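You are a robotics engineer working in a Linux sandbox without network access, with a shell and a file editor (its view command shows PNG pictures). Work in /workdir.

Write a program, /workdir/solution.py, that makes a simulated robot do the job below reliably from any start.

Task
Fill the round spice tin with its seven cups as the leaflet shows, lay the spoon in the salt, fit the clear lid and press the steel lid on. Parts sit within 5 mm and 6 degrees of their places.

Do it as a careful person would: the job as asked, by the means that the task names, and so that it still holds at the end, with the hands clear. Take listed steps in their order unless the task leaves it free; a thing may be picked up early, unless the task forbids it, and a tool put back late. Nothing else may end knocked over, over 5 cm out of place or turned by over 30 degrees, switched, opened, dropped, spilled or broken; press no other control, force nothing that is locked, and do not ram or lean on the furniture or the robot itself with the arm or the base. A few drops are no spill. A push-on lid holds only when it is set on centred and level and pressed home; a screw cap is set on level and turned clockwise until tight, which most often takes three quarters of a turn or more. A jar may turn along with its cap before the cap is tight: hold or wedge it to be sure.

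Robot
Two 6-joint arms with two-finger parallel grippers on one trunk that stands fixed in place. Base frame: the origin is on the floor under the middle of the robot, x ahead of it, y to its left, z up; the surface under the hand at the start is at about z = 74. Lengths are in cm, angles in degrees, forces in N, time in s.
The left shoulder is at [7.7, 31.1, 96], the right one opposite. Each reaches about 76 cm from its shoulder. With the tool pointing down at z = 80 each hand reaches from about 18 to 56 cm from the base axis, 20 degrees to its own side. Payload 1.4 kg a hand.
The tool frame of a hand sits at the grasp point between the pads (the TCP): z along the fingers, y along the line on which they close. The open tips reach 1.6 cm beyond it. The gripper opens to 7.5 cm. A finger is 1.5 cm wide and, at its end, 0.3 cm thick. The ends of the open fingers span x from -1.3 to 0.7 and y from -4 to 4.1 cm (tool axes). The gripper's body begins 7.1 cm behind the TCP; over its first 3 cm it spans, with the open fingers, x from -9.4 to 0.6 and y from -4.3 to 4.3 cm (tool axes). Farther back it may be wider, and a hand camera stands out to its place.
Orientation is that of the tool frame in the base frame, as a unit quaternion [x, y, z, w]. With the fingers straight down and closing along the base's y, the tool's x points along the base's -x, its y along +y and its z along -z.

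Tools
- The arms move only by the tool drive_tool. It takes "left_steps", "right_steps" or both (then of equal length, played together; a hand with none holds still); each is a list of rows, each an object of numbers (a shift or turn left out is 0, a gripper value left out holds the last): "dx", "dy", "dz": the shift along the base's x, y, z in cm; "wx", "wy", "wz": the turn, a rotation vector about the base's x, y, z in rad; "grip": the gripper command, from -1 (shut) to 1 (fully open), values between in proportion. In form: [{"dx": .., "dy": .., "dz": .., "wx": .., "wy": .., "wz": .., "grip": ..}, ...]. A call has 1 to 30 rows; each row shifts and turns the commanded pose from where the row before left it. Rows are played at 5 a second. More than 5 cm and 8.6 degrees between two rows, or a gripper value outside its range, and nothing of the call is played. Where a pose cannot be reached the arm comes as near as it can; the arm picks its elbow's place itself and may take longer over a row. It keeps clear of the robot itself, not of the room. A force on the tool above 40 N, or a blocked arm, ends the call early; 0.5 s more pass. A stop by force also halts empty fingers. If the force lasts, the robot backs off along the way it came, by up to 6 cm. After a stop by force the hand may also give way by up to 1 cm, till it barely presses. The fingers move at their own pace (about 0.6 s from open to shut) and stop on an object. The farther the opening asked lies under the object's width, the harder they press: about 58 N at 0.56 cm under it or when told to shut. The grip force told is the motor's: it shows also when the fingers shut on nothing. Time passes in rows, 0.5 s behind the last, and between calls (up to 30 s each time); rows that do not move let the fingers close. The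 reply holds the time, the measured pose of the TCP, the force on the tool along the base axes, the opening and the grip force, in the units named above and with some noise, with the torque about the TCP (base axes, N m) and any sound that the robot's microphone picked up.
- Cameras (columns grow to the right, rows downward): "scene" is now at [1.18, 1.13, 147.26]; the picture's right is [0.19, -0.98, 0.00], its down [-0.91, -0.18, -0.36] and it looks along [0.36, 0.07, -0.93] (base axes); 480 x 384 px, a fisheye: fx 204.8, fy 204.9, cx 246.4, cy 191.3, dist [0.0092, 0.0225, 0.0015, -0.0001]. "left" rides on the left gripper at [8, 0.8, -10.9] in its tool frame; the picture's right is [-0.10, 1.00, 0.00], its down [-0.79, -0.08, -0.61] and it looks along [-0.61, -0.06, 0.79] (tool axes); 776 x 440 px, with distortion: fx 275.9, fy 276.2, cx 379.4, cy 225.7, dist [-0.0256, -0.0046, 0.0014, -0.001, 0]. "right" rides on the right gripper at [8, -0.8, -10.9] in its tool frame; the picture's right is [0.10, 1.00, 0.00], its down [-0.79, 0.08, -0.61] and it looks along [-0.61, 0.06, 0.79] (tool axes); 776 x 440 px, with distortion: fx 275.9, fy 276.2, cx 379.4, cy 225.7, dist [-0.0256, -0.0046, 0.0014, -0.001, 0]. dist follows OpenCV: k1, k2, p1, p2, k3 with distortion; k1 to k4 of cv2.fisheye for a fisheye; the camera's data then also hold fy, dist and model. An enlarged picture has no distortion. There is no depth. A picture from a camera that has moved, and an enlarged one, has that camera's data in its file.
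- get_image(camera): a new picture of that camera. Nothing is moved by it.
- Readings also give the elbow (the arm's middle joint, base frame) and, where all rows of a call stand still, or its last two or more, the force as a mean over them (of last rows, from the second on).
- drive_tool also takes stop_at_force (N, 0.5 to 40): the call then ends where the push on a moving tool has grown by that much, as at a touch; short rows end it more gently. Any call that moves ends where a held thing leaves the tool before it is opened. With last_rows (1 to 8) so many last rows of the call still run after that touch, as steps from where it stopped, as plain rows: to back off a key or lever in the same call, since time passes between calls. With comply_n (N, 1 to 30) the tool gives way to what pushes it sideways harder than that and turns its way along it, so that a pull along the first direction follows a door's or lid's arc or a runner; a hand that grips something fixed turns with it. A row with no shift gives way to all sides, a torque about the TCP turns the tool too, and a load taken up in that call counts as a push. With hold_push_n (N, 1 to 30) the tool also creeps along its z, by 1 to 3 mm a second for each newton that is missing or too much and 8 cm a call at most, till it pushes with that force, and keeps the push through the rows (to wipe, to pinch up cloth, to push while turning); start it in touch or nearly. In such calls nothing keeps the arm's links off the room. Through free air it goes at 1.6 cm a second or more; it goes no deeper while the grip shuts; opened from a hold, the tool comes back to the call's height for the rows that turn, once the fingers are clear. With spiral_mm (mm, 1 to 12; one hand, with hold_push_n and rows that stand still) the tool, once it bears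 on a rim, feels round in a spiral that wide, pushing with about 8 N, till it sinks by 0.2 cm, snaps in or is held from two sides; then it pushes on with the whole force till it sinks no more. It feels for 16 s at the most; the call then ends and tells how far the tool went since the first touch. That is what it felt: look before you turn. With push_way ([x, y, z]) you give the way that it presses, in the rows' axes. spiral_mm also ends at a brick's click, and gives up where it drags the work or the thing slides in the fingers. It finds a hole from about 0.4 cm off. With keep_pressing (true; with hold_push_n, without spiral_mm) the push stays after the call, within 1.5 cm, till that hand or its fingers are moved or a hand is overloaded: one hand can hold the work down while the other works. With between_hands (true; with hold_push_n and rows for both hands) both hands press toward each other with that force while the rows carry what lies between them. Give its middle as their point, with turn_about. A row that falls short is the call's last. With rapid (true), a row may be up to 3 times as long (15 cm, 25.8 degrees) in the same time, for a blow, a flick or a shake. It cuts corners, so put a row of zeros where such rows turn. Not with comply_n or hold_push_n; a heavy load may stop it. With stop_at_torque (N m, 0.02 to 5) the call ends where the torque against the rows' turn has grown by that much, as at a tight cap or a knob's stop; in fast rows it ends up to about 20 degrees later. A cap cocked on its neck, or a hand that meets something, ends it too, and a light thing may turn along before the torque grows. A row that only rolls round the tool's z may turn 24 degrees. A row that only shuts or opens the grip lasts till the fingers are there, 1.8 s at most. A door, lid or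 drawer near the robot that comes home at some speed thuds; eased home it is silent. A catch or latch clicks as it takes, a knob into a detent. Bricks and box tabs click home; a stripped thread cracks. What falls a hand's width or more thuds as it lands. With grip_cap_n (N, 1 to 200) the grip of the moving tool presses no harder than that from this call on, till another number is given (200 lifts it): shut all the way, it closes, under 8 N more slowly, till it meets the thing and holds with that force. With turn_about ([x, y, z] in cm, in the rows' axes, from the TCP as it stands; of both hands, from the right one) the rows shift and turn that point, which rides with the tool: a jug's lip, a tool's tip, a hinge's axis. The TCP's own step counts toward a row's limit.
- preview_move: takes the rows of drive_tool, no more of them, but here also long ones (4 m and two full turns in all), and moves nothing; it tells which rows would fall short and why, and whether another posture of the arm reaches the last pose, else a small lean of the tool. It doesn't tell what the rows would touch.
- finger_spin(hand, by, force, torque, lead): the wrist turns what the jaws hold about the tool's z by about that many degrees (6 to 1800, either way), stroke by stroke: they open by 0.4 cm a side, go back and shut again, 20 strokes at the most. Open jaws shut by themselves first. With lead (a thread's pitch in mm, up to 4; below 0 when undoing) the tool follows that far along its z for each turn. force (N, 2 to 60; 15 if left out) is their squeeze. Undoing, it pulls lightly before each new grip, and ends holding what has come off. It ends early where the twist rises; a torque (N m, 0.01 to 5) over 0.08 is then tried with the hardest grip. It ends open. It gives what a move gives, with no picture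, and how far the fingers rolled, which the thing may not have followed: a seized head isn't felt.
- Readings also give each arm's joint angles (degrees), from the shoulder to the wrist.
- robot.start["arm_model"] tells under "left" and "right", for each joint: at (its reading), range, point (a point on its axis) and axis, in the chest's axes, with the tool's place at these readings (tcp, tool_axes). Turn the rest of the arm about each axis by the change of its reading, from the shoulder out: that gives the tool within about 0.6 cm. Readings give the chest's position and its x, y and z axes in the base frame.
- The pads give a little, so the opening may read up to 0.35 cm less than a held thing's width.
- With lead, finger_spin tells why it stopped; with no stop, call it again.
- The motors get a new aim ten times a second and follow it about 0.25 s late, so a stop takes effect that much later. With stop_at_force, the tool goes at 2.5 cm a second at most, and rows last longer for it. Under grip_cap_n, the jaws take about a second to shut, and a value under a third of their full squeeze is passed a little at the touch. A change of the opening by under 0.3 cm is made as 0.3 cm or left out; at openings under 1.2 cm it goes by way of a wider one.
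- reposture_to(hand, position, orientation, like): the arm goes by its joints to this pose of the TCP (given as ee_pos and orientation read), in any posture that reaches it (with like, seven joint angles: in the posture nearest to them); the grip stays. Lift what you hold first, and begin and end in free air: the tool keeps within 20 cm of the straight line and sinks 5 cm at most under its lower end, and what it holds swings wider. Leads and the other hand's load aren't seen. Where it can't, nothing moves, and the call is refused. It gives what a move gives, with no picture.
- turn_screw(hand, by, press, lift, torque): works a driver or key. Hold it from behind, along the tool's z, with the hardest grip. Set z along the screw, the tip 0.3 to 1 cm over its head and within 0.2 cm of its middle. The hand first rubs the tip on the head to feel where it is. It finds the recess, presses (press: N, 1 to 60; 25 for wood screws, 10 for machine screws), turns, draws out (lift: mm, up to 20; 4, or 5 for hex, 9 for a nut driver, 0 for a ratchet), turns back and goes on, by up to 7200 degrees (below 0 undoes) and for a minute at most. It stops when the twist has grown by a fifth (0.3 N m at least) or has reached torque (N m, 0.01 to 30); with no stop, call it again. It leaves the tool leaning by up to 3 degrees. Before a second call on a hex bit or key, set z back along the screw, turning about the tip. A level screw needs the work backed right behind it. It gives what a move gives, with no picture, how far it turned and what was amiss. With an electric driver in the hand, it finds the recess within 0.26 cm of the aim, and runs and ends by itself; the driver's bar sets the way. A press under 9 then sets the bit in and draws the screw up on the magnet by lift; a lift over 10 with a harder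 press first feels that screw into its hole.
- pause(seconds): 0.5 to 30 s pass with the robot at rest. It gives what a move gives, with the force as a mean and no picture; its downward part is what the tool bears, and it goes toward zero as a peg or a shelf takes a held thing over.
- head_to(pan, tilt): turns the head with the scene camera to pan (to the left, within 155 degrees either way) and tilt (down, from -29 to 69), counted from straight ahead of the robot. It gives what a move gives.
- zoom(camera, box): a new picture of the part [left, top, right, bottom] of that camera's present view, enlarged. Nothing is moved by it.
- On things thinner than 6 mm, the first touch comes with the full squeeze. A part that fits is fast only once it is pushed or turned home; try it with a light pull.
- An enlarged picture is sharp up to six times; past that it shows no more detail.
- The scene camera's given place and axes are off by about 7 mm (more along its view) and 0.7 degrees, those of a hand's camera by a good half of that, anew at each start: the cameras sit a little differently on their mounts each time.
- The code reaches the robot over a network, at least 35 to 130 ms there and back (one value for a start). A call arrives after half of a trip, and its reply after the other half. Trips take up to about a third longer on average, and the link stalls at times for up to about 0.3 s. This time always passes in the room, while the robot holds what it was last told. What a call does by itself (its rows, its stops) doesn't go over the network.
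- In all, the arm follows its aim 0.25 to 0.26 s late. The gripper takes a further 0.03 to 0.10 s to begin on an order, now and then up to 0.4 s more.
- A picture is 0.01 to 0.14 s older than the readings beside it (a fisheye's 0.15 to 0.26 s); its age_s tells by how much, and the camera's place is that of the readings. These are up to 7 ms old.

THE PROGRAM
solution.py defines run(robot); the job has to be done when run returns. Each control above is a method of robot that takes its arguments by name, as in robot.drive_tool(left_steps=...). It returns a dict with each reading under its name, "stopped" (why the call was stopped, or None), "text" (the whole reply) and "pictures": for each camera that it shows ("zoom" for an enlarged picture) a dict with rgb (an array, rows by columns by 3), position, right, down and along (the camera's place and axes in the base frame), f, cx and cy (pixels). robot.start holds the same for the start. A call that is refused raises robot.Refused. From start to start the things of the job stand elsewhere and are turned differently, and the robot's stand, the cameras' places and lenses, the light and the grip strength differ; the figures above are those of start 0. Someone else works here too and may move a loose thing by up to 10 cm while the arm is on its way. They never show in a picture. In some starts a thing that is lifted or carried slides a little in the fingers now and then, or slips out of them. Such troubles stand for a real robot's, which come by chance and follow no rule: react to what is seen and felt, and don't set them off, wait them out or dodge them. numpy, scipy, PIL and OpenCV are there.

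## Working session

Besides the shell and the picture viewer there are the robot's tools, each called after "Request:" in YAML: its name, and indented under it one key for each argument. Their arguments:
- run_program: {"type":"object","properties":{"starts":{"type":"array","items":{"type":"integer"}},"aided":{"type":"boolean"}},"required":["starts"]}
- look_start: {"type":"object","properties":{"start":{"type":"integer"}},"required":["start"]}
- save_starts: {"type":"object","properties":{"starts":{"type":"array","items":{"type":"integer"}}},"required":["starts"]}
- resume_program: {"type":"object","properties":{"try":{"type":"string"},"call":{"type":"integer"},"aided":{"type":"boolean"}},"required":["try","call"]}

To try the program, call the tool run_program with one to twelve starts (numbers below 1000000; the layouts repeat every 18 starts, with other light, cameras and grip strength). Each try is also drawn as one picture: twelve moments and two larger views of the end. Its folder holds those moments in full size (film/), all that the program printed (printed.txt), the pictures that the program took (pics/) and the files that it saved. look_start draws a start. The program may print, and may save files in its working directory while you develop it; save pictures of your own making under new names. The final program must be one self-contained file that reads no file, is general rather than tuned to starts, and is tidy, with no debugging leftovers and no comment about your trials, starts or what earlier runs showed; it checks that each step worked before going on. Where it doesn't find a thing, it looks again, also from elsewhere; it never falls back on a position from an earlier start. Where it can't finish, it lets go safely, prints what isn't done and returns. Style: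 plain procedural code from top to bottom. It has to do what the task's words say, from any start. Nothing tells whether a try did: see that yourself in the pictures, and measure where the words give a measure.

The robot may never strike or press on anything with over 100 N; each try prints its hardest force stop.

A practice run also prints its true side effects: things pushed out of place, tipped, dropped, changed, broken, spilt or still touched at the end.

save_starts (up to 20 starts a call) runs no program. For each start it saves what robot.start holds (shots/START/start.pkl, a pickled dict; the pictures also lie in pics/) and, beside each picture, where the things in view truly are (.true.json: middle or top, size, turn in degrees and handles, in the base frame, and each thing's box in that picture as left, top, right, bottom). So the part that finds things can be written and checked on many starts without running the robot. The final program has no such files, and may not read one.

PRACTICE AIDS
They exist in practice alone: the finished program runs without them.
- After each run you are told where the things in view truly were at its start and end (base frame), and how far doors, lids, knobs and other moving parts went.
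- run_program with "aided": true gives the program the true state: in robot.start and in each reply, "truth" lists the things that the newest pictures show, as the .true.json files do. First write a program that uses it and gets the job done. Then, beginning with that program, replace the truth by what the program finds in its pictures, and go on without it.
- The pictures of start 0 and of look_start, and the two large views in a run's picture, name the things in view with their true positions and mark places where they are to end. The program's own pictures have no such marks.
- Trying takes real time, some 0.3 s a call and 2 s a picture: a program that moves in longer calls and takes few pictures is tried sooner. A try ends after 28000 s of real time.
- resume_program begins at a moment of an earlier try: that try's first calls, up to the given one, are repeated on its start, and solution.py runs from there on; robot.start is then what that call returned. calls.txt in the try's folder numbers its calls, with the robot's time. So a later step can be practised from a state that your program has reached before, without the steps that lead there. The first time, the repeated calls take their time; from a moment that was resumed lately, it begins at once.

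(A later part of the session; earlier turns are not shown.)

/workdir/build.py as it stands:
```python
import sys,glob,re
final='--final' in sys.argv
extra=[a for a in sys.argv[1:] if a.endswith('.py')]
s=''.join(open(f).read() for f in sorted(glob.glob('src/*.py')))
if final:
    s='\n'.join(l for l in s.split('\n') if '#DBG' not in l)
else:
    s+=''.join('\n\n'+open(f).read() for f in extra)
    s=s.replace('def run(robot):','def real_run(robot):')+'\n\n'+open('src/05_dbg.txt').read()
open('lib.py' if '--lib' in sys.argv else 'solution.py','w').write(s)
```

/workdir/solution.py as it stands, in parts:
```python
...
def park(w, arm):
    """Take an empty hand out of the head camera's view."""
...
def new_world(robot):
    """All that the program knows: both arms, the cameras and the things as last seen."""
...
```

View /tmp/a.png

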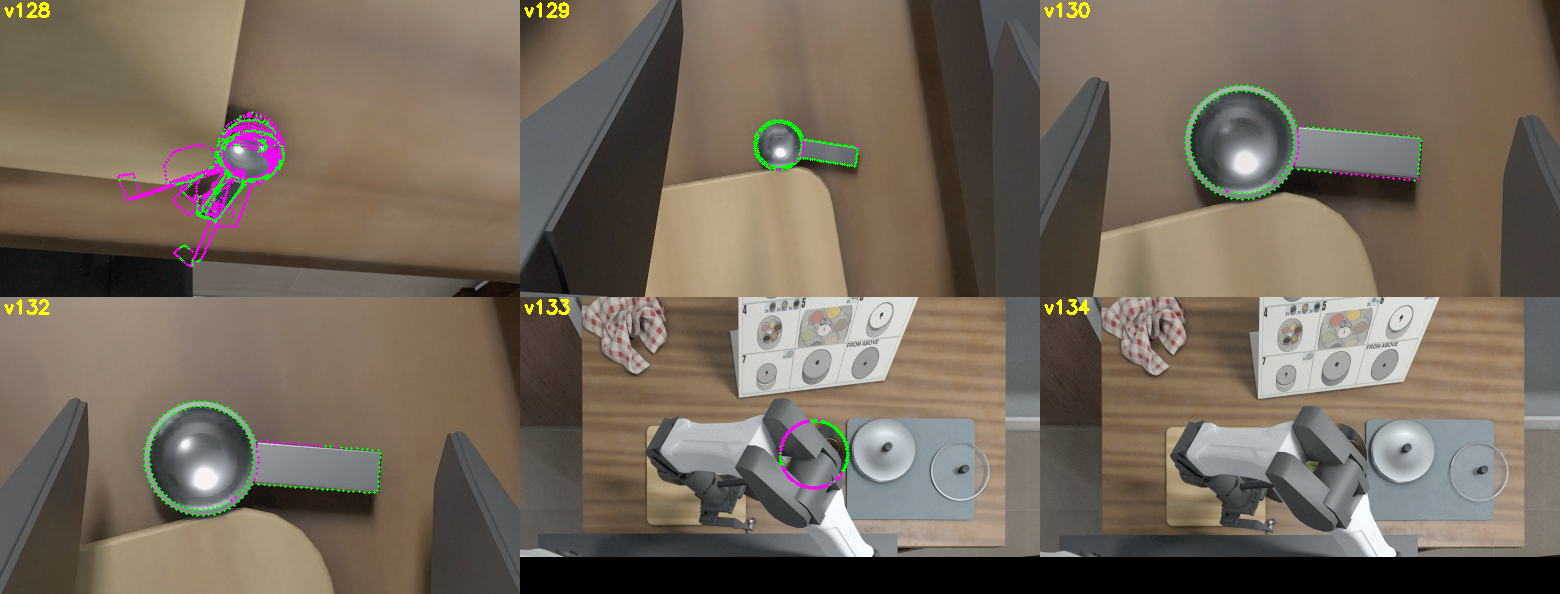

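```bash
cd /workdir && cat src/24_motion.py src/10_base.py; sed -n 585,615p runs/061_start90084/calls.txt
```

```text
# ---------------------------------------------------------------- moving

def listen(w, reply):
    """Keep whether the steel lid was last heard to snap home or to pop off."""
    heard = reply.get("text", "").partition("heard:")[2]
    if "snap" in heard or "pop" in heard:
        w["snapped"] = heard.rfind("snap") > heard.rfind("pop")
    if heard: dbg("HEARD", heard[:60])  #DBG
    return reply


def note(w, reply):
    """Keep what a reply tells of both hands."""
    for hand in HANDS:
        w[hand].update(pos=np.array(reply[hand + "_ee_pos"]), gap=reply[hand + "_finger_gap"],
                       rot=Rotation.from_quat(reply[hand + "_orientation"]).as_matrix(),
                       push=reply[hand + "_ft_force"][2])
    w["reply"] = reply  #DBG
    return listen(w, reply)


def play_rows(w, arm, rows, **options):
    reply = note(w, w["robot"].drive_tool(**{arm["hand"] + "_steps": rows}, **options))
    if reply["stopped"]:
        print("A move was cut short:", reply["stopped"])
        dbg("STOPPED", reply["stopped"], reply[arm["hand"] + "_ft_force"])  #DBG
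    return not reply["stopped"]


def pose_of(arm):
    """Where the tool truly is: its reading, set right by what a camera last saw."""
    return arm["pos"] + arm["offset"], arm["tilt"] @ arm["rot"]


def as_read(arm, pos, rot):
    return pos - arm["offset"], arm["tilt"].T @ rot


def usual_offset(arm):
    return np.median(arm["offsets"], 0)


def forget_sightings(arm):
    """Go back to the usual error of the arm's readings, as before a move to another place."""
    arm.update(offset=usual_offset(arm), tilt=np.eye(3))


def drive(w, arm, path, step=2.5):
    """Lead the tool through poses as they would be read. Each joint is sent on by the slack that
    it must take up first. Tells whether the tool got through."""
    rows, pos, rot = [], arm["pos"], arm["rot"]
    joints, slack = inverse(arm, pos, rot)[0], arm["slack"]
    for next_pos, next_rot in path:
        last, joints = joints, inverse(arm, next_pos, next_rot)[0]
        slack = np.clip(slack + 4 * (joints - last), -SLACK, SLACK)
        plain, sent = forward(arm, joints), forward(arm, joints + slack - arm["slack"])
        next_pos, next_rot = next_pos + sent[0] - plain[0], sent[1] @ plain[1].T @ next_rot
        move = np.r_[next_pos - pos, turn_vector(next_rot @ rot.T)]
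        count = int(max(size(move[:3]) / step, size(move[3:]) / 0.12)) + 1
        rows += [dict(zip(("dx", "dy", "dz", "wx", "wy", "wz"), (move / count).tolist()))] * count
        pos, rot = next_pos, next_rot
    rows.append(STILL)
    done = all(play_rows(w, arm, rows[i:i + 30]) for i in range(0, len(rows), 30))
    arm["slack"] = np.clip(slack + joints - inverse(arm, arm["pos"], arm["rot"])[0], -SLACK, SLACK)
    arm["parked"] = False
    return done


def off_by(arm, pos, rot):
    """How far the tool is from a pose; height counts for less, and a degree for 0.08 cm."""
    now_pos, now_rot = pose_of(arm)
    return max(size((pos - now_pos) * [1, 1, 0.4]), 0.08 * np.degrees(size(turn_vector(rot @ now_rot.T))))


def go(w, arm, pos, rot, within):
    """Go to a pose in free air, and make up for what the soft joints leave short."""
    for _ in range(5):
        if off_by(arm, pos, rot) < within:
            break
        if not drive(w, arm, [as_read(arm, pos, rot)]):
            return False
    dbg("go", _, pos - pose_of(arm)[0], "%.2f" % off_by(arm, pos, rot))  #DBG
    return True


def creep(w, arm, pos, rot, step=0.7):
    """Go straight to a pose in short steps, each set right by the readings. Ends where it is held up."""
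    start = pose_of(arm)[0]
    count, way, short = int(size(pos - start) / step) + 1, unit(pos - start), 0.0
    for k in range(1, count + 1):
        aim, was_short = start + (pos - start) * k / count, short
        if not drive(w, arm, [as_read(arm, aim, rot)], step=1.0):
            return False
        short = (aim - pose_of(arm)[0]) @ way
        dbg("  creep", aim - pose_of(arm)[0], np.array(w["reply"][arm["hand"] + "_ft_force"]))  #DBG
        lagging = was_short > 0.2 and short > max(0.45, was_short + 0.5 * size(pos - start) / count)
        if way[2] < 0 and (lagging or arm["push"] > 9):
            dbg("HELD UP", size(pos - pose_of(arm)[0]))  #DBG
            return False
    return True


def rise(w, arm, by, step=0.7):
    pos, rot = pose_of(arm)
    return creep(w, arm, pos + by * UP, rot, step)


def push_down(w, arm, force, rows, way=-UP):
    """Let the tool sink till it pushes with this force."""
    return play_rows(w, arm, [STILL] * rows, hold_push_n=force, push_way=way.tolist())


def within_reach(arm, pos, rot):
    """The position, drawn toward the shoulder as far as the arm needs to reach it with ease."""
    options = pos - np.arange(0, 12, 0.25)[:, None] * unit(level(pos - arm["shoulder"]))
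    return options[np.argmax(inverse(arm, options, rot)[1] > 4)]


def yaw_of(rot):
    return bearing(rot[:, 1]) - 90


def clear_height(w, arm, pos, rot):
    """How high the tool must be to pass over the cups, the trunk and the tin, even if that has been moved.
    A load is carried no higher, so that it falls less far if it slips."""
    if not arm["loaded"]:
        return HIGH
    points = np.r_[outline_of(arm["hold"])[:, 0] @ rot.T - CUP_H * UP, BODY_POINTS @ rot.T]
    from_tin = np.linalg.norm(level(pos + points - w["tin"]["centre"]), axis=1)
    tops = np.interp(from_tin, (TIN_R + 10, TIN_R + 14), (TIN_H, BOARD_H + CUP_H))
    tops[pos[0] + points[:, 0] < TRUNK_X + 2] = TRUNK_H
    return TABLE_Z + 2.2 + (tops - points[:, 2]).max() - arm["offset"][2]


def travel(w, arm, pos, rot):
    """Rise clear of everything, swing round the shoulder and come down to a pose."""
    pos, rot = as_read(arm, pos, rot)
    ends, leans = [], []
    for p, r in ((arm["pos"], arm["rot"]), (pos, rot)):
        out = level(p - arm["shoulder"])
        ends.append([bearing(out), size(out), max(p[2], clear_height(w, arm, p, r)), wrap(yaw_of(r) - bearing(out))])
        leans.append(spin(-yaw_of(r)) @ r)
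    first, change, lean = np.array(ends[0]), np.diff(ends, axis=0)[0], turn_vector(leans[1] @ leans[0].T)
    count = int(max(abs(change[0]) / 3, abs(change[1]) / 2.3, abs(change[0] + change[3]) / 6.5, size(lean) / 0.1)) + 1
    path = []
    for part in np.linspace(0, 1, count + 1):
        way, out, z, yaw = first + part * change
        p, r = level(arm["shoulder"]) + out * heading(way), spin(way + yaw) @ turn(part * lean) @ leans[0]
        path.append((within_reach(arm, p + max(z, clear_height(w, arm, p, r)) * UP, r), r))
    done = drive(w, arm, path + [(within_reach(arm, pos, rot), rot)], step=3.0)  #DBG
    if arm["loaded"]: dbg("CARRY", np.array([p[2] for p, _ in path[::max(len(path) // 5, 1)]]), "end err", arm["pos"] - within_reach(arm, pos, rot), "off", arm["offset"])  #DBG
    return done  #DBG
    return drive(w, arm, path + [(within_reach(arm, pos, rot), rot)], step=3.0)


def set_gap(w, arm, gap, force=20):
    play_rows(w, arm, [{"grip": float(np.clip(2 * gap / OPEN - 1, -1, 1))}] + [STILL] * 4, grip_cap_n=force)
    dbg("gap", gap, arm["gap"], w["reply"][arm["hand"] + "_gripper_force"], w["reply"][arm["hand"] + "_ft_force"])  #DBG


def park(w, arm):
    """Take an empty hand out of the head camera's view."""
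    if not arm["parked"] and not arm["loaded"]:
        side = np.sign(arm["shoulder"][1])
        forget_sightings(arm)
        travel(w, arm, np.array([14, 52 * side, 97]), tool_turn(70 * side, 0))
        set_gap(w, arm, OPEN)
        arm["parked"] = True
"""Fill the round spice tin as its leaflet shows, lay the spoon in the salt and put both lids on.

The head camera finds the things. Every grip and every setting down is then steered by the hand's
own camera, which measures the round rims against the fingertips. Lengths are in cm.
"""
import cv2
import numpy as np
from scipy.optimize import linear_sum_assignment
from scipy.spatial.transform import Rotation

UP, ZERO = np.array([0.0, 0.0, 1.0]), np.zeros(3)
HANDS = ("left", "right")
TABLE_Z = 74.0
SURVEY_X, SURVEY_Y = (12, 84), (-88, 56)

# The parts.
CUP_R, CUP_H, CUP_WALL = 2.7, 4.0, 0.14
TIN_R, TIN_H, TIN_WALL, TIN_FLOOR = 8.86, 6.8, 0.11, 0.3
BOARD_HALF, BOARD_H = 14.0, 0.8
BOWL_R, HANDLE_END, HANDLE_HALF, SPOON_H = 1.05, 3.35, 0.4, 0.9
SALT_DEPTH = 1.85

# A lid's top above its lower edge, its knob above that top, and the top above the tin's rim once it is on.
LIDS = {"clear lid": {"top": 0.4, "knob": 1.7, "home": -2.1}, "steel lid": {"top": 1.35, "knob": 1.75, "home": 0.45}}
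KNOB_WIDTH, SKIRT_OVERLAP = 2.0, 0.9

# Colours, as tones() gives them in a light in which the table shows as TABLE_RGB. Wood is less blue than WOOD.
SPICE_TONES = {"salt": (4.91, -0.05, -0.02), "fennel": (4.14, -0.52, -0.49), "chilli": (3.69, -1.28, 0.54),
               "turmeric": (4.12, -1.78, -0.67), "cumin": (3.72, -0.62, -0.04),
               "coriander": (4.34, -0.54, -0.15), "mustard": (3.34, -0.09, 0.03)}
TABLE_RGB, WOOD = np.float32([99, 78, 56]), -0.33

# The leaflet: the salt first, in the middle; then the ring, by bearing from straight ahead.
RING_R = 5.73
RING = {"fennel": 120, "chilli": 60, "turmeric": 0, "cumin": 300, "coriander": 240, "mustard": 180}
CUPS = ("salt",) + tuple(RING)
SPOON_BEARING = -90

# A finger, in tool axes: its straight edge, its end, and how it widens and thickens from there.
EDGE_X, END_Z, END_WIDTH, END_THICK, WIDENS, THICKENS = 0.7, 1.6, 1.07, 0.3, 0.89, 0.17
OPEN, SPREAD = 7.5, 3.95

# Moving and looking. SLACK: how far each joint, in degrees, trails its command by friction.
HIGH = 89.0
TRUNK_X, TRUNK_H = 15.0, 12.0
SLACK = np.array([0.17, 0.35, 0.1, 0.12, 0.17, 0.2])
STILL = {"dx": 0.0}
HEAD_POSES = ((-3, 56), (12, 50), (-18, 62))


# ---------------------------------------------------------------- geometry

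def unit(v):
    v = np.asarray(v, float)
    return v / np.maximum(np.linalg.norm(v, axis=-1, keepdims=True), 1e-12)


def dot(a, b):
    return (a * b).sum(-1)


def size(v):
    return float(np.linalg.norm(v))


def turn(vector):
    return Rotation.from_rotvec(vector).as_matrix()


def turn_vector(rot):
    return Rotation.from_matrix(rot).as_rotvec()


def angle(a, b):
    return float(np.degrees(np.arccos(np.clip(unit(a) @ unit(b), -1, 1))))


def swing(a, b):
    """The least turn that takes direction a to direction b."""
    return turn(unit(np.cross(a, b)) * np.radians(angle(a, b)))


def heading(degrees):
    a = np.radians(degrees)
    return np.stack([np.cos(a), np.sin(a), 0 * a], -1)


def spin(degrees):
    return turn(np.radians(degrees) * UP)


def bearing(v):
    return float(np.degrees(np.arctan2(v[1], v[0])))


def wrap(degrees):
    return (degrees + 180) % 360 - 180


def level(v):
    return np.asarray(v) * [1, 1, 0]


def basis(normal):
    u = unit(np.cross([0.0, 1.0, 0.0], normal))
    return u, np.cross(normal, u)


def circle(centre, normal, radius, count):
    a = np.arange(count)[:, None] * 2 * np.pi / count
    u, v = basis(normal)
    return centre[..., None, :] + radius * (np.cos(a) * u[..., None, :] + np.sin(a) * v[..., None, :])


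def tool_turn(yaw, pitch):
    """The tool pointing down with its camera behind, then pitched ahead and turned to this heading."""
    ahead, c, s = heading(yaw), np.cos(np.radians(pitch)), np.sin(np.radians(pitch))
    return np.stack([-c * ahead - s * UP, np.cross(UP, ahead), s * ahead - c * UP], -1)


def climb(score, limits):
    """The best point within +-limits, by a random search that narrows."""
    rng = np.random.default_rng(0)
    x = rng.uniform(-1, 1, (12000, len(limits))) * limits
    x = x[np.argsort(-score(x))[:24]]
    for spread in np.geomspace(0.15, 0.007, 14):
        y = x[:, None] + rng.normal(size=(len(x), 30, len(limits))) * limits * spread
        y[:, 0] = x
        s = score(y.reshape(-1, len(limits))).reshape(len(x), -1)
        x = y[np.arange(len(x)), s.argmax(1)]
    return x[s.max(1).argmax()]


# ---------------------------------------------------------------- the arms

def read_arm(model, chest):
    """An arm's six moving joints and the lengths of its links."""
    used = [0, 1, 3, 4, 5, 6]
    arm = {key: np.array(model[key], float)[used] for key in ("at", "range", "point", "axis")}
    arm.update(point=arm["point"] + chest, axis=unit(arm["axis"]), home=np.array(model["tcp"]) + chest,
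               home_rot=Rotation.from_matrix(np.array(model["tool_axes"]).T).as_matrix())
    tcp, rot, points = forward(arm, [0, 0, 90, 0, 90, 0])
    wrist = np.array([points[4][0], points[4][1], points[5][2]])
    fore = points[3] - points[2]
    arm.update(shoulder=np.array([*points[0][:2], points[1][2]]), stand_off=points[1][0] - points[0][0],
               upper=size(points[2] - points[1]), fore=size(fore), crank=np.arctan2(fore[2], fore[0]),
               link=wrist[0] - points[3][0], wrist=rot.T @ (wrist - tcp), sense=np.sign(arm["axis"][0][2]))
    return arm


def forward(arm, angles):
    """The tool's position and turn at these joint angles, and a point on each joint's axis."""
    rot, shift, points = np.eye(3), np.zeros(3), []
    for point, axis, at, q in zip(arm["point"], arm["axis"], arm["at"], angles):
        points.append(rot @ point + shift)
        step = turn(rot @ axis * np.radians(q - at))
        rot, shift = step @ rot, step @ (shift - points[-1]) + points[-1]
    return rot @ arm["home"] + shift, rot @ arm["home_rot"], points


def inverse(arm, pos, rot):
    """Joint angles for poses, and the room left to the nearest limit (below 0: out of reach)."""
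    wrist = pos + rot @ arm["wrist"] - arm["shoulder"]
    out, z = unit(level(wrist)), rot[..., 2]
    dip = np.arctan2(-z[..., 2], dot(z, out))
    x = dot(wrist, out) - arm["stand_off"] - arm["link"] * np.cos(dip)
    h = wrist[..., 2] + arm["link"] * np.sin(dip)
    a, b, span = arm["upper"], arm["fore"], np.hypot(x, h)
    bend = np.arccos(np.clip((span ** 2 - a * a - b * b) / (2 * a * b), -1, 1))
    lean = np.arctan2(x, h) - np.arctan2(b * np.sin(bend), a + b * np.cos(bend))
    elbow = bend + arm["crank"]
    under = -np.sin(dip)[..., None] * out - np.cos(dip)[..., None] * UP
    q = np.stack([arm["sense"] * np.arctan2(out[..., 1], out[..., 0]), lean, elbow,
                  dip - lean - elbow + np.pi / 2,
                  np.pi / 2 - arm["sense"] * np.arcsin(np.clip(dot(z, np.cross(UP, out)), -1, 1)),
                  arm["sense"] * np.arctan2(-dot(rot[..., 1], under), dot(rot[..., 0], under))], -1)
    q = np.degrees(q)
    room = np.minimum(q - arm["range"][:, 0], arm["range"][:, 1] - q).min(-1)
    return q, np.minimum(room, 6 * (a + b - span))
585 724.7 s zoom
586 725.8 s drive_tool
587 726.9 s drive_tool
588 727.9 s drive_tool
589 727.9 s zoom
590 729.1 s drive_tool
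591 729.1 s zoom
592 733.0 s drive_tool
593 734.0 s drive_tool
594 734.9 s drive_tool
595 735.9 s drive_tool
596 736.9 s drive_tool
597 737.8 s drive_tool
598 738.8 s drive_tool
599 743.9 s drive_tool
600 745.9 s drive_tool
601 746.8 s drive_tool
602 748.0 s drive_tool
603 749.0 s drive_tool
604 750.2 s drive_tool
605 751.3 s drive_tool
606 752.5 s drive_tool
607 753.6 s drive_tool
608 754.8 s drive_tool
609 756.0 s drive_tool
610 756.7 s drive_tool
611 757.5 s drive_tool
612 759.3 s drive_tool
613 759.3 s zoom
614 759.4 s zoom
615 759.4 s zoom
```

View /workdir/runs/061_start90084/film.png

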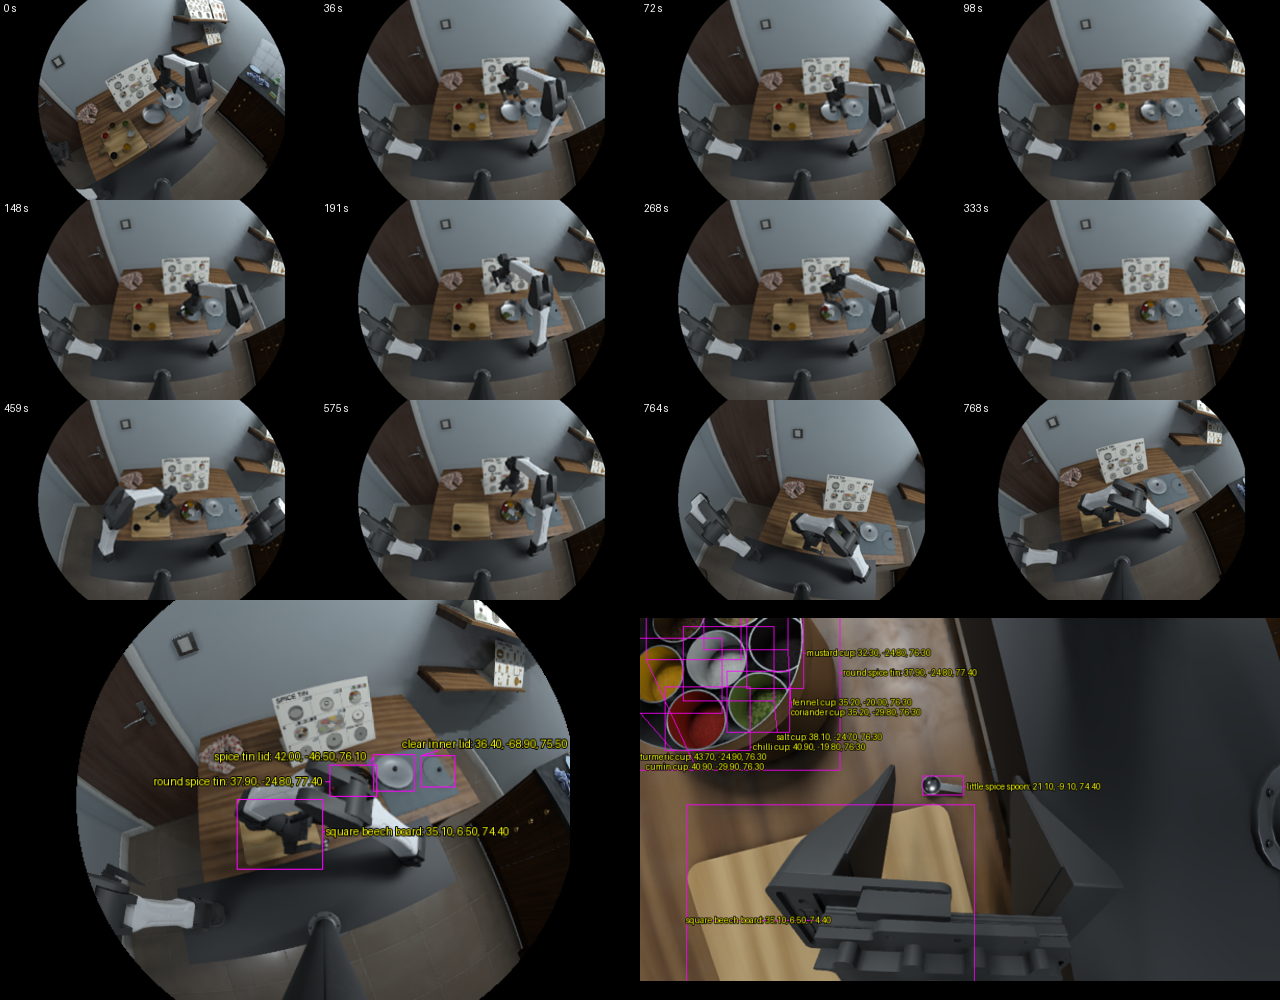

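```bash
cd /workdir && cat src/05_dbg.txt | head -70; cat src/90_run.py; cat src/30_hand.py
```

```text
import pickle, time, traceback
np.set_printoptions(precision=2, suppress=True, linewidth=220)
VIEWS = []
LOG = []
WW = {}
def keep(view):
    view["marks"] = []
    d = {k: x for k, x in view.items() if k not in ('tones', 'rgb', 'edges')}
    d['jpg'] = cv2.imencode('.jpg', view['rgb'], [cv2.IMWRITE_JPEG_QUALITY, 93, cv2.IMWRITE_JPEG_SAMPLING_FACTOR, cv2.IMWRITE_JPEG_SAMPLING_FACTOR_444])[1]
    VIEWS.append(d)
def dbg(*a):
    t = WW['w']['reply']['time'] if WW and 'reply' in WW['w'] else 0
    LOG.append('%6.1f v%-3d ' % (t, len(VIEWS)) + ' '.join(('%.2f' % x if isinstance(x, float) else str(x)) for x in a))
    with open('log.txt', 'a') as f: f.write(LOG[-1] + '\n')
def dump():
    pickle.dump(VIEWS, open('views.pkl', 'wb'))
MODEL = {'left': {'at': [-33.03, 5.07, 0.0, 101.58, 72.81, 90.42, -33.05], 'range': [[-148.0, 173.0], [-88.0, 118.0], [0.0, 0.0], [2.0, 175.0], [-88.0, 88.0], [2.0, 178.0], [-118.0, 118.0]], 'point': [[6.0, 30.0, -4.09], [7.68, 31.09, 0.0], [7.68, 31.09, 0.0], [9.63, 32.36, 26.3], [30.75, 46.09, 25.02], [34.12, 48.28, 17.66], [30.83, 46.17, 14.09]], 'axis': [[0.0, 0.0, -1.0], [-0.545, 0.8384, 0.0], [0.0, 0.0, 0.0], [-0.545, 0.8384, 0.0], [-0.545, 0.8384, 0.0], [0.8384, 0.545, 0.0094], [-0.0039, -0.0112, 0.9999]], 'slides': [False, False, False, False, False, False, False], 'tcp': [26.48, 46.32, 0.98], 'tool_axes': [[-1.0, 0.0003, -0.0039], [0.0003, 0.9999, 0.0112], [0.0039, 0.0112, -0.9999]]}, 'right': {'at': [31.77, 17.0, 0.0, 87.02, 75.86, 89.55, 31.88], 'range': [[-148.0, 173.0], [-88.0, 118.0], [0.0, 0.0], [2.0, 175.0], [-88.0, 88.0], [2.0, 178.0], [-118.0, 118.0]], 'point': [[6.0, -30.0, -4.09], [7.7, -28.94, 0.0], [7.7, -28.94, 0.0], [14.26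, -24.88, 25.25], [35.71, -11.6, 25.13], [39.08, -9.52, 17.74], [35.71, -11.57, 14.2]], 'axis': [[0.0, 0.0, 1.0], [-0.5265, 0.8502, 0.0], [0.0, 0.0, 0.0], [-0.5265, 0.8502, 0.0], [-0.5265, 0.8502, 0.0], [-0.8502, -0.5265, -0.002], [-0.0025, 0.0078, -1.0]], 'slides': [False, False, False, False, False, False, False], 'tcp': [31.28, -11.46, 1.11], 'tool_axes': [[-1.0, 0.0019, 0.0025], [0.002, 1.0, 0.0078], [-0.0025, 0.0078, -1.0]]}}
class Patched:
    def __init__(self, robot):
        self.r = robot
        pics = {}
        for c in ("scene", "left", "right"):
            reply = robot.get_image(camera=c); pics[c] = reply["pictures"][c]
        self.start = dict(robot.start, **robot.pause(seconds=0.5))
        self.start.update(arm_model=MODEL, pictures=pics)
    def __getattr__(self, k): return getattr(self.r, k)
def run(robot):
    try:
        if "arm_model" not in robot.start or len(robot.start.get("pictures", {})) < 3: robot = Patched(robot)
        real_run(robot)
    except BaseException:
        dbg(traceback.format_exc()); print(traceback.format_exc()[-900:])
    import resource
    dbg('END', 'mem', resource.getrusage(resource.RUSAGE_SELF).ru_maxrss // 1024, 'cpu', time.process_time())
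    dump()


# ---------------------------------------------------------------- the job

def truth(w):  #DBG
    T = {t["name"]: t for t in w["reply"].get("truth", [])}  #DBG
    w.setdefault("T", {}).update(T)  #DBG
    if w.get("now") in T and "round spice tin" in w["T"]:  #DBG
        t, tin = T[w["now"]], w["T"]["round spice tin"]  #DBG
        dbg("   truth", np.array(t["centre"]) - tin["centre"] + w["tin"]["centre"] + ({"little spice spoon": 0.45, "clear inner lid": -0.65, "spice tin lid": -0.25}.get(w["now"], 2) - 3.4) * UP - (1.15 * heading(t["yaw"]) if "spoon" in w["now"] else 0), t["tilt"], t["yaw"], "tin", tin["centre"])  #DBG
def show_move(w, name, move):  #DBG
    w["now"], h = name, move["hold"]  #DBG
    dbg("====", name, h["hand"], "pitch %.0f yaw %.0f w %.1f" % (np.degrees(np.arcsin(-h["rot"][0, 2])), yaw_of(h["rot"].T), h["width"]), h["centre"], "room %.2f" % move["room"], move["start"]["centre"], "%.0f" % bearing(move["start"]["rot"][:, 0]), "->", move["end"]["centre"], "%.0f" % bearing(move["end"]["rot"][:, 0]), "TIN" if in_tin(w, move["end"]["centre"]) else "STOP")  #DBG
def new_world(robot):
    """All that the program knows: both arms, the cameras and the things as last seen."""
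    w = {"robot": robot, "lens": dict(robot.start["pictures"]), "head": None, "cups": {}, "spoon": None,
         "failed": [], "in vain": [], "slides": dict.fromkeys(CUPS, 0), "snapped": False}
    WW["w"] = w  #DBG
    for hand in HANDS:
        w[hand] = read_arm(robot.start["arm_model"][hand], np.array(robot.start["chest position"]))
    note(w, robot.start)
    for hand, other in zip(HANDS, HANDS[::-1]):
        arm, picture = w[hand], w["lens"][hand]
        eye = (picture["position"] - arm["pos"]) @ arm["rot"]
        arm.update(hand=hand, other=other, parked=False, loaded=False,
                   offset=ZERO, tilt=np.eye(3), offsets=[ZERO], slack=np.zeros(6),
                   fingers=[], eye=eye, eye_as_read=eye, axes=camera_axes(picture) @ arm["rot"])
    return w


def clear_hands(w):
    """Set down what a hand still holds where it took it from, and take both hands out of the way."""
    for hand in HANDS:
        arm = w[hand]
        if arm["loaded"]:
            set_on_ground(w, arm, arm["source"])
            let_go(w, arm, arm["source"])
        park(w, arm)


def run(robot):
    """Do the steps in their order, each only once the one before is seen to have worked."""
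    w = new_world(robot)
    steps = {"the cups in the tin": fill_tin, "the spoon in the salt": lay_spoon,
             "the clear lid fitted": fit_clear_lid, "the steel lid pressed on": fit_steel_lid}
    undone = list(steps)
    try:
        for name, step in steps.items():
            if not step(w):
                break
            undone.remove(name)
    except robot.Refused as refusal:
        print("The robot refused a call:", refusal)
    clear_hands(w)
    print("Not done: " + ", ".join(undone) if undone else "Done.")


# ---------------------------------------------------------------- the hand's camera

def hand_view(w, arm, points):
    """An enlarged picture of these points by the hand's camera."""
    pos, rot = pose_of(arm)
    picture = zoom_on(w, arm["hand"], pos + rot @ arm["eye"], arm["axes"] @ rot.T, points)
    arm["rot"] = camera_axes(picture).T @ arm["axes"]
    arm["pos"] = picture["position"] - arm["rot"] @ arm["eye_as_read"]
    pos, rot = pose_of(arm)
    view = new_view(picture, pos + rot @ arm["eye"], arm["axes"] @ rot.T)
    keep(view)  #DBG
    return view


def finger_thickness(back):
    """How thick a finger is, this far back from its end."""
    return np.maximum(END_THICK + THICKENS * back, 0.42 * back - 0.2)


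def finger_outline(gap):
    """The edges of both fingertips, in tool axes."""
    corners = np.array([[EDGE_X, gap / 2 + END_THICK + 1.6 * THICKENS, END_Z - 1.6],
                        [EDGE_X, gap / 2 + END_THICK, END_Z], [EDGE_X, gap / 2, END_Z],
                        [EDGE_X - END_WIDTH, gap / 2, END_Z], [EDGE_X - END_WIDTH - WIDENS, gap / 2, END_Z - 1]])
    one = np.concatenate([line(a, b, count) for a, b, count in zip(corners, corners[1:], (10, 6, 6, 6))])
    return np.r_[one, one * [1, -1, 1]]


def sight_fingers(w, arm):
    """Find where the camera sits on the hand from the outline of the open fingertips."""
    pos, rot = pose_of(arm)
    outline = finger_outline(arm["gap"])
    points = outline[:, 0]
    view = hand_view(w, arm, pos + np.r_[points * [1, 1.35, 1] + [1.5, 0, 1], points - [1.5, 0, 1]] @ rot.T)
    view.update(eye=arm["eye_as_read"], axes=arm["axes"], tones=cv2.GaussianBlur(view["tones"], (0, 0), 1.0))
    across = unit(project(view, points + 0.01 * outline[:, 1]) - project(view, points))[:, ::-1] * [2.5, -2.5]
    arm["fingers"].append((view, points, across))

    def score(shifts):
        total = 0
        for seen, edge, out in arm["fingers"]:
            px = project(seen, edge - shifts[:, None])
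            step = np.linalg.norm(sample(seen["tones"], px + out) - sample(seen["tones"], px - out), axis=-1)
            total = total + (step / (step + 0.6)).mean(1)
        return total

    shift = climb(score, [1.3, 1.3, 1.3])
    arm["eye"] = arm["eye_as_read"] + shift
    view["marks"].append((project(view, points - shift) - view["middle"], np.ones(len(points), bool)))  #DBG
    dbg("fingers", arm["hand"], shift, score(shift[None]) / len(arm["fingers"]))  #DBG


def correct(arm, seen, known):
    """Set the hand's pose right: what seemed to lie at one pose lies at another."""
    fix = known["rot"] @ seen["rot"].T
    dbg("   fix", (known["centre"] - seen["centre"]), np.degrees(turn_vector(fix)), "cover %.2f" % seen.get("cover", 0))  #DBG
    arm["offset"] = known["centre"] + fix @ (pose_of(arm)[0] - seen["centre"]) - arm["pos"]
    arm["tilt"] = fix @ arm["tilt"]


def camera_over(arm, thing):
    """How high the hand's camera is over the plane of a thing's top."""
    pos, rot = pose_of(arm)
    return (pos + rot @ arm["eye"] - thing["centre"]) @ thing["rot"][:, 2]


def locate(w, arm, thing, reach, tilt):
    """Tie the hand's pose to a thing whose place is known. Tells whether the thing was seen; an outline
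    that is fitted edge-on doesn't count, since any straight edge bears it out."""
    limits = np.r_[reach, reach, 0.7 * reach + 0.1, tilt * thing["turns"]]
    seen = fit_thing(hand_view(w, arm, around(thing, limits)), thing, limits)
    if seen["cover"] <= thing["least"] or camera_over(arm, seen) < 0.8:
        dbg("NOT SEEN", seen["cover"], seen["centre"] - thing["centre"], camera_over(arm, seen))  #DBG
        return False
    correct(arm, seen, thing)
    return True


def tin_and_cups(w, arm):
    """The tin's rim and as much of its cups' rims as the hand's camera can see, as one thing."""
    pos, rot = pose_of(arm)
    tin, eye = w["tin"], pos + rot @ arm["eye"]
    rims = [rim_in_sight(w, cup, eye) for cup in w["cups"].values() if in_tin(w, cup["centre"])]
    ring_begun = any(apart(rim[:, 0].mean(0), tin["centre"]) > CUP_R for rim in rims if len(rim) > 15)
    return dict(tin, outline=moved(np.concatenate([outline_of(tin)] + rims), np.eye(3), -tin["centre"]), least=0.44,
                turns=np.array([1, 1, ring_begun]))


def held_thing(arm):
    pos, rot = pose_of(arm)
    return dict(arm["hold"], centre=pos + rot @ arm["hold"]["centre"], rot=rot @ arm["hold"]["rot"])


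def holding(arm):
    return arm["loaded"] and abs(arm["gap"] + 0.1 - arm["hold"]["width"]) < 0.4


def behind_fingers(arm, points):
    """Which points, given in tool axes, the fingers hide from the hand's camera or all but touch."""
    rays = points + np.linspace(0, 0.6, 60)[:, None, None] * (arm["eye"] - points)
    inset, out, back = EDGE_X - rays[..., 0], np.abs(rays[..., 1]) - arm["gap"] / 2, END_Z - rays[..., 2]
    return ((back > 0) & (inset > 0) & (inset < END_WIDTH + WIDENS * back)
            & (out > -0.1) & (out < finger_thickness(back))).any(0)


def sight_held(w, arm):
    """See how the thing lies in the fingers, if need be by a wider search. Tells whether it is there."""
    if not holding(arm):
        return False
    for limits in (arm["hold"]["slides"], 2 * arm["hold"]["slides"]):
        view = hand_view(w, arm, around(held_thing(arm), limits))
        pos, rot = pose_of(arm)
        seen = fit_thing(view, held_thing(arm), limits, lambda points: behind_fingers(arm, (points - pos) @ rot))
        dbg("   held", (seen["centre"] - pos) @ rot - arm["hold"]["centre"], np.degrees(turn_vector(arm["hold"]["rot"].T @ rot.T @ seen["rot"])), "cover %.2f" % seen["cover"], arm["gap"])  #DBG
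        if seen["cover"] > seen["least_held"]:
            arm["hold"] = dict(seen, centre=(seen["centre"] - pos) @ rot, rot=rot.T @ seen["rot"])
            break
    return True
```

```bash
cd /workdir && python3 build.py --lib && cp solution.py /tmp/dev_keep.py && python3 - <<'E'
src=open('solution.py').read()
src+='''

def real_run(robot):
    w = new_world(robot)
    arm = w["right"]
    print(robot.start["text"][:900])
    r0 = robot.drive_tool
    class R:
        def __getattr__(s,k): return getattr(robot,k)
        def drive_tool(s, **kw):
            rep = r0(**kw)
            print("ROWS", [ [round(v,2) for v in row.values()] for row in kw.get("right_steps", [])[:8]])
            print(rep["stopped"], rep["text"][:700].replace("\\n","|"))
            return rep
    w["robot"] = R()
    arm["pos"]
    park(w, arm)
'''
open('solution.py','w').write(src)
E
grep -n "def real_run" solution.py
```

```text
1747:def real_run(robot):
1801:def real_run(robot):
```

Request:
resume_program:
  try: "061_start90084"
  call: 609

```text
start 90084: the program ran to its end; ended at 760 s after 7 calls; force stops 0; side effects: none; picture: runs/062_start90084/film.png
truly, at the start (base frame, cm): round spice tin middle [37.9, -24.8, 77.4], turned -89.0 degrees; salt cup middle [35.0, -2.5, 76.8], turned -90.0 degrees; turmeric cup middle [27.9, 5.0, 76.8], turned 104.0 degrees; chilli cup middle [44.0, 15.5, 76.8], turned -90.0 degrees; fennel cup middle [44.0, -2.5, 76.8], turned -90.0 degrees; mustard cup middle [27.4, 16.0, 76.8], turned -94.0 degrees; coriander cup middle [35.9, 22.4, 76.4], turned -13.0 degrees; cumin cup middle [48.7, 7.0, 76.8], turned -34.0 degrees; little spice spoon middle [21.7, -8.1, 74.5], turned 162.0 degrees; clear inner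 lid middle [36.4, -68.9, 75.5], turned -113.0 degrees; spice tin lid middle [42.0, -46.5, 76.1], turned 90.0 degrees; grey drying mat middle [37.2, -55.0, 74.2], turned -90.0 degrees; spice tin leaflet middle [69.3, -25.3, 87.3], turned -83.0 degrees; square beech board middle [35.0, 6.5, 74.4], turned -90.0 degrees
truly, at the end (base frame, cm): round spice tin middle [37.9, -24.8, 77.4], turned -89.0 degrees; salt cup middle [38.1, -24.7, 76.3], turned -125.0 degrees; turmeric cup middle [43.7, -24.9, 76.3], turned 19.0 degrees; chilli cup middle [40.9, -19.8, 76.3], turned -94.0 degrees; fennel cup middle [35.2, -20.0, 76.3], turned 120.0 degrees; mustard cup middle [32.3, -24.8, 76.3], turned -54.0 degrees; coriander cup middle [35.2, -29.8, 76.3], turned -41.0 degrees; cumin cup middle [40.9, -29.9, 76.3], turned -148.0 degrees; little spice spoon middle [21.1, -9.1, 74.4], turned 158.0 degrees; clear inner lid middle [36.4, -68.9, 75.5], turned -113.0 degrees; spice tin lid middle [42.0, -46.5, 76.1], turned 90.0 degrees; square beech board middle [35.1, 6.5, 74.4], turned -90.0 degrees
e: 758.0|left_ee_pos: [13.67, 51.64, 97.03]|left_orientation: [-0.575, 0.818, 0.004, 0.005]|left_ft_force: [-0.9, -1.1, -0.4]|left_torque: [0.04, -0.02, 0.01]|left_finger_gap: 7.43|left_gripper_force: 0.0|left_joint angles: [-70.5, -0.3, 0.0, 107.1, 72.6, 90.0, -0.2]|left_elbow: [6.61, 31.7, 122.4]|right_ee_pos: [20.21, -7.75, 86.28]|right_orientation: [-0.558, 0.772, -0.144, -0.271]|right_ft_force: [1.0, 1.3, -0.3]|right_torque: [-0.03, 0.01, 0.02]|right_finger_gap: 6.17|right_gripper_force: 0.0|right_joint angles: [60.5, 46.4, 0.0, 83.1, 86.1, 92.0, -10.6]|right_elbow: [16.4, -11.58, 114.21]|right hand out of reach, approached as far as the arm can: row 1 (row 1: the arm would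 meet the 
ROWS [[-0.61, -1.14, 0.19, -0.01, -0.01, -0.06], [-0.66, -1.1, 0.19, -0.01, -0.01, -0.06], [-0.72, -1.06, 0.19, -0.01, -0.01, -0.06], [-0.77, -1.02, 0.19, -0.01, -0.01, -0.06], [-0.82, -0.98, 0.19, -0.01, -0.01, -0.06], [-0.87, -0.94, 0.19, -0.01, -0.01, -0.06], [-0.93, -0.89, 0.19, -0.01, -0.01, -0.06], [-0.97, -0.85, 0.19, -0.01, -0.01, -0.06]]
None time: 758.7|left_ee_pos: [13.67, 51.64, 97.03]|left_orientation: [-0.575, 0.818, 0.004, 0.005]|left_ft_force: [0.0, -0.1, -0.8]|left_torque: [0.03, -0.04, -0.02]|left_finger_gap: 7.43|left_gripper_force: 0.2|left_joint angles: [-70.5, -0.3, 0.0, 107.1, 72.6, 90.0, -0.2]|left_elbow: [6.61, 31.7, 122.4]|right_ee_pos: [20.21, -7.76, 86.27]|right_orientation: [-0.558, 0.772, -0.144, -0.271]|right_ft_force: [1.0, 1.6, -0.3]|right_torque: [-0.01, -0.04, 0.05]|right_finger_gap: 6.17|right_gripper_force: 0.1|right_joint angles: [60.5, 46.4, 0.0, 83.1, 86.1, 92.0, -10.6]|right_elbow: [16.4, -11.58, 114.21]|right hand out of reach, approached as far as the arm can: row 1 (row 1: the arm would meet the
ROWS [[1.0], [0.0], [0.0], [0.0], [0.0]]
None time: 760.5|left_ee_pos: [13.67, 51.64, 97.03]|left_orientation: [-0.575, 0.818, 0.004, 0.005]|left_ft_force: [0.8, 0.1, 0.1]|left_mean force: [0.41, 0.31, -0.29]|left_torque: [0.02, -0.04, 0.0]|left_finger_gap: 7.43|left_gripper_force: 0.0|left_joint angles: [-70.5, -0.3, 0.0, 107.1, 72.6, 90.0, -0.2]|left_elbow: [6.61, 31.7, 122.4]|right_ee_pos: [20.17, -7.77, 86.25]|right_orientation: [-0.556, 0.773, -0.144, -0.269]|right_ft_force: [-0.4, 0.0, 0.3]|right_mean force: [-0.36, -0.34, 0.03]|right_torque: [0.03, 0.0, 0.02]|right_finger_gap: 7.49|right_gripper_force: 0.0|right_joint angles: [60.5, 46.2, 0.0, 83.4, 85.9, 92.0, -10.4]|right_elbow: [16.4, -11.7, 114.31]|right joints allow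 a turn a
```

```bash
cd /workdir && grep -o "right hand out of reach[^|]*|[^|]*" runs/062_start90084/printed.txt | head; grep -o "^ROWS.*" runs/062_start90084/printed.txt; head -c 1500 runs/062_start90084/printed.txt; grep -l "would meet" runs/*/printed.txt runs/*/log.txt | head; ls /workdir /workdir/old
```

```text
ROWS [[-1.06, -1.59, 1.17, 0.0, -0.0, -0.0], [-1.06, -1.59, 1.17, 0.0, -0.0, -0.0], [-1.06, -1.59, 1.17, 0.0, -0.0, -0.0], [1.18, -0.48, 0.21, 0.02, -0.01, -0.06], [1.11, -0.42, 0.26, 0.01, -0.01, -0.06], [1.03, -0.56, 0.12, 0.02, -0.01, -0.06], [0.96, -0.67, 0.19, 0.01, -0.01, -0.06], [1.06, -0.61, 0.26, 0.01, -0.01, -0.06]]
ROWS [[-0.61, -1.14, 0.19, -0.01, -0.01, -0.06], [-0.66, -1.1, 0.19, -0.01, -0.01, -0.06], [-0.72, -1.06, 0.19, -0.01, -0.01, -0.06], [-0.77, -1.02, 0.19, -0.01, -0.01, -0.06], [-0.82, -0.98, 0.19, -0.01, -0.01, -0.06], [-0.87, -0.94, 0.19, -0.01, -0.01, -0.06], [-0.93, -0.89, 0.19, -0.01, -0.01, -0.06], [-0.97, -0.85, 0.19, -0.01, -0.01, -0.06]]
ROWS [[1.0], [0.0], [0.0], [0.0], [0.0]]
time: 757.2
left_ee_pos: [13.67, 51.64, 97.03]
left_orientation: [-0.575, 0.818, 0.004, 0.005]
left_ft_force: [0.0, 0.3, 0.6]
left_mean force: [0.28, 0.07, -0.23]
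left_torque: [0.0, -0.01, -0.01]
left_finger_gap: 7.43
left_gripper_force: 0.1
left_joint angles: [-70.5, -0.3, 0.0, 107.1, 72.6, 90.0, -0.2]
left_elbow: [6.61, 31.7, 122.4]
right_ee_pos: [20.66, -6.99, 85.55]
right_orientation: [-0.557, 0.771, -0.144, -0.271]
right_ft_force: [0.3, -0.5, -0.7]
right_mean force: [-0.3, -0.25, -0.78]
right_torque: [-0.02, -0.05, 0.02]
right_finger_gap: 6.17
right_gripper_force: 0.0
right_joint angles: [60.4, 49.1, 0.0, 79.9, 86.7, 92.0, -10.6]
right_elbow: [16.79, -10.92, 113.29]
chest position: [-0.01, 0.01, 95.99]
chest axes: [[1.0, 0.0, 0.0], [0.0, 1.0, 0.0], [0.0, 0.0, 1.0]]
head pan, tilt: [-3.0, 56.0]
ROWS [[-1.06, -1.59, 1.17, 0.0, -0.0, -0.0], [-1.06, -1.59, 1.17, 0.0, -0.0, -0.0], [-1.06, -1.59, 1.17, 0.0, -0.0, -0.0], [1.18, -0.48, 0.21, 0.02, -0.01, -0.06], [1.11, -0.42, 0.26, 0.01, -0.01, -0.06], [1.03, -0.56, 0.12, 0.02, -0.01, -0.06], [0.96, -0.67, 0.19, 0.01, -0.01, -0.06], [1.06, -0.61, 0.26, 0.01, -0.01, -0.06]]
None time: 758.0|left_ee_pos: [13.67, 51.64, 97.03]|left_orientation: [-0.575, 0.818, 0.004, 0.005]|left_ft_force: [-0.9, -1.1, -0.4]|left_torque: [0.04, -0.02, 0.01]|left_finger_gap: 7.43|left_gripper_force: 0.0|left_joint angles: [-70.5, -0.3, 0.0, 107.1, 72.6, 90.0, -0.2]|left_elbow: [6.61, 31.7, 122.4]|right_ee_pos: [20.21, -7.75, 86.28]|right_orientation:runs/006_start8/printed.txt
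runs/062_start90084/printed.txt
/workdir:
build.py
data.py
ed.py
f1.py
lg.sh
lib.py
lib0.py
log.txt
mont.py
old
oldlib.py
pics
pm.py
probe.py
runs
seq.py
shots
show.py
solution.py
src
start0
sv.sh
t1.py
t10.py
t11.py
t12.py
t13.py
t14.py
t15.py
t16.py
t17.py
t18.py
t19.py
t2.py
t20.py
t21.py
t22.py
t23.py
t24.py
t25.py
t3.py
t30.py
t31.py
t32.py
t33.py
t34.py
t35.py
t36.py
t37.py
t38.py
t39.py
t4.py
t40.py
t41.py
t42.py
t43.py
t44.py
t45.py
t46.py
t47.py
t48.py
t49.py
t5.py
t50.py
t51.py
t52.py
t53.py
t54.py
t55.py
t56.py
t57.py
t58.py
t59.py
t6.py
t60.py
t7.py
t8.py
t9.py
tab.py
vis.py
x1.py
x10.py
x11.py
x12.py
x2.py
x3.py
x4.py
x5.py
x6.py
x7.py
x8.py
x9.py

/workdir/old:
c1.py
c2.py
e1.py
e2.py
e3.py
e4.py
final_v1.py
final_v2.py
final_v3.py
final_v4.py
g1.py
k2.py
kin.py
p1.py
src_v1
src_v10
src_v11
src_v12
src_v13
src_v14
src_v15
src_v2
src_v3
src_v4
src_v5
src_v6
src_v7
src_v8
src_v9
t1.py
v1.py
v2.py
```

```bash
cd /workdir && grep -o "out of reach.*" runs/006_start8/printed.txt | head -3 | cut -c1-400; cp /tmp/dev_keep.py solution.py && python3 - <<'E'
src=open('solution.py').read()
src+='''

def real_run(robot):
    w = new_world(robot)
    arm = w["right"]
    for d in ([-1.06, -1.59, 1.17], [0,0,3.5], [0,0,8], [0,-3,0], [-1,0,0], [-2,0,0], [-3,0,3], [-3,0,6], [-3,0,10], [-3,-10,3], [-3,-20,3], [-6,-20,3], [-9,-20,3]):
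        rep = robot.preview_move(right_steps=[dict(dx=d[0]/4, dy=d[1]/4, dz=d[2]/4)]*4)
        print(d, rep["text"][-330:].replace("\\n", "|"))
    rep = robot.drive_tool(right_steps=[dict(dx=-1.06, dy=-1.59, dz=1.17)]*3)
    print(list(rep.keys()))
    print(rep["text"][550:])
'''
open('solution.py','w').write(src)
E
```

```text
out of reach, approached as far as the arm can: row 1 (row 1: the arm would meet the other arm; short by 0.5 cm and 3.0 degrees)']
out of reach, approached as far as the arm can: row 1 (row 1: the arm would meet the other arm; short by 0.9 cm and 3.0 degrees)']
```

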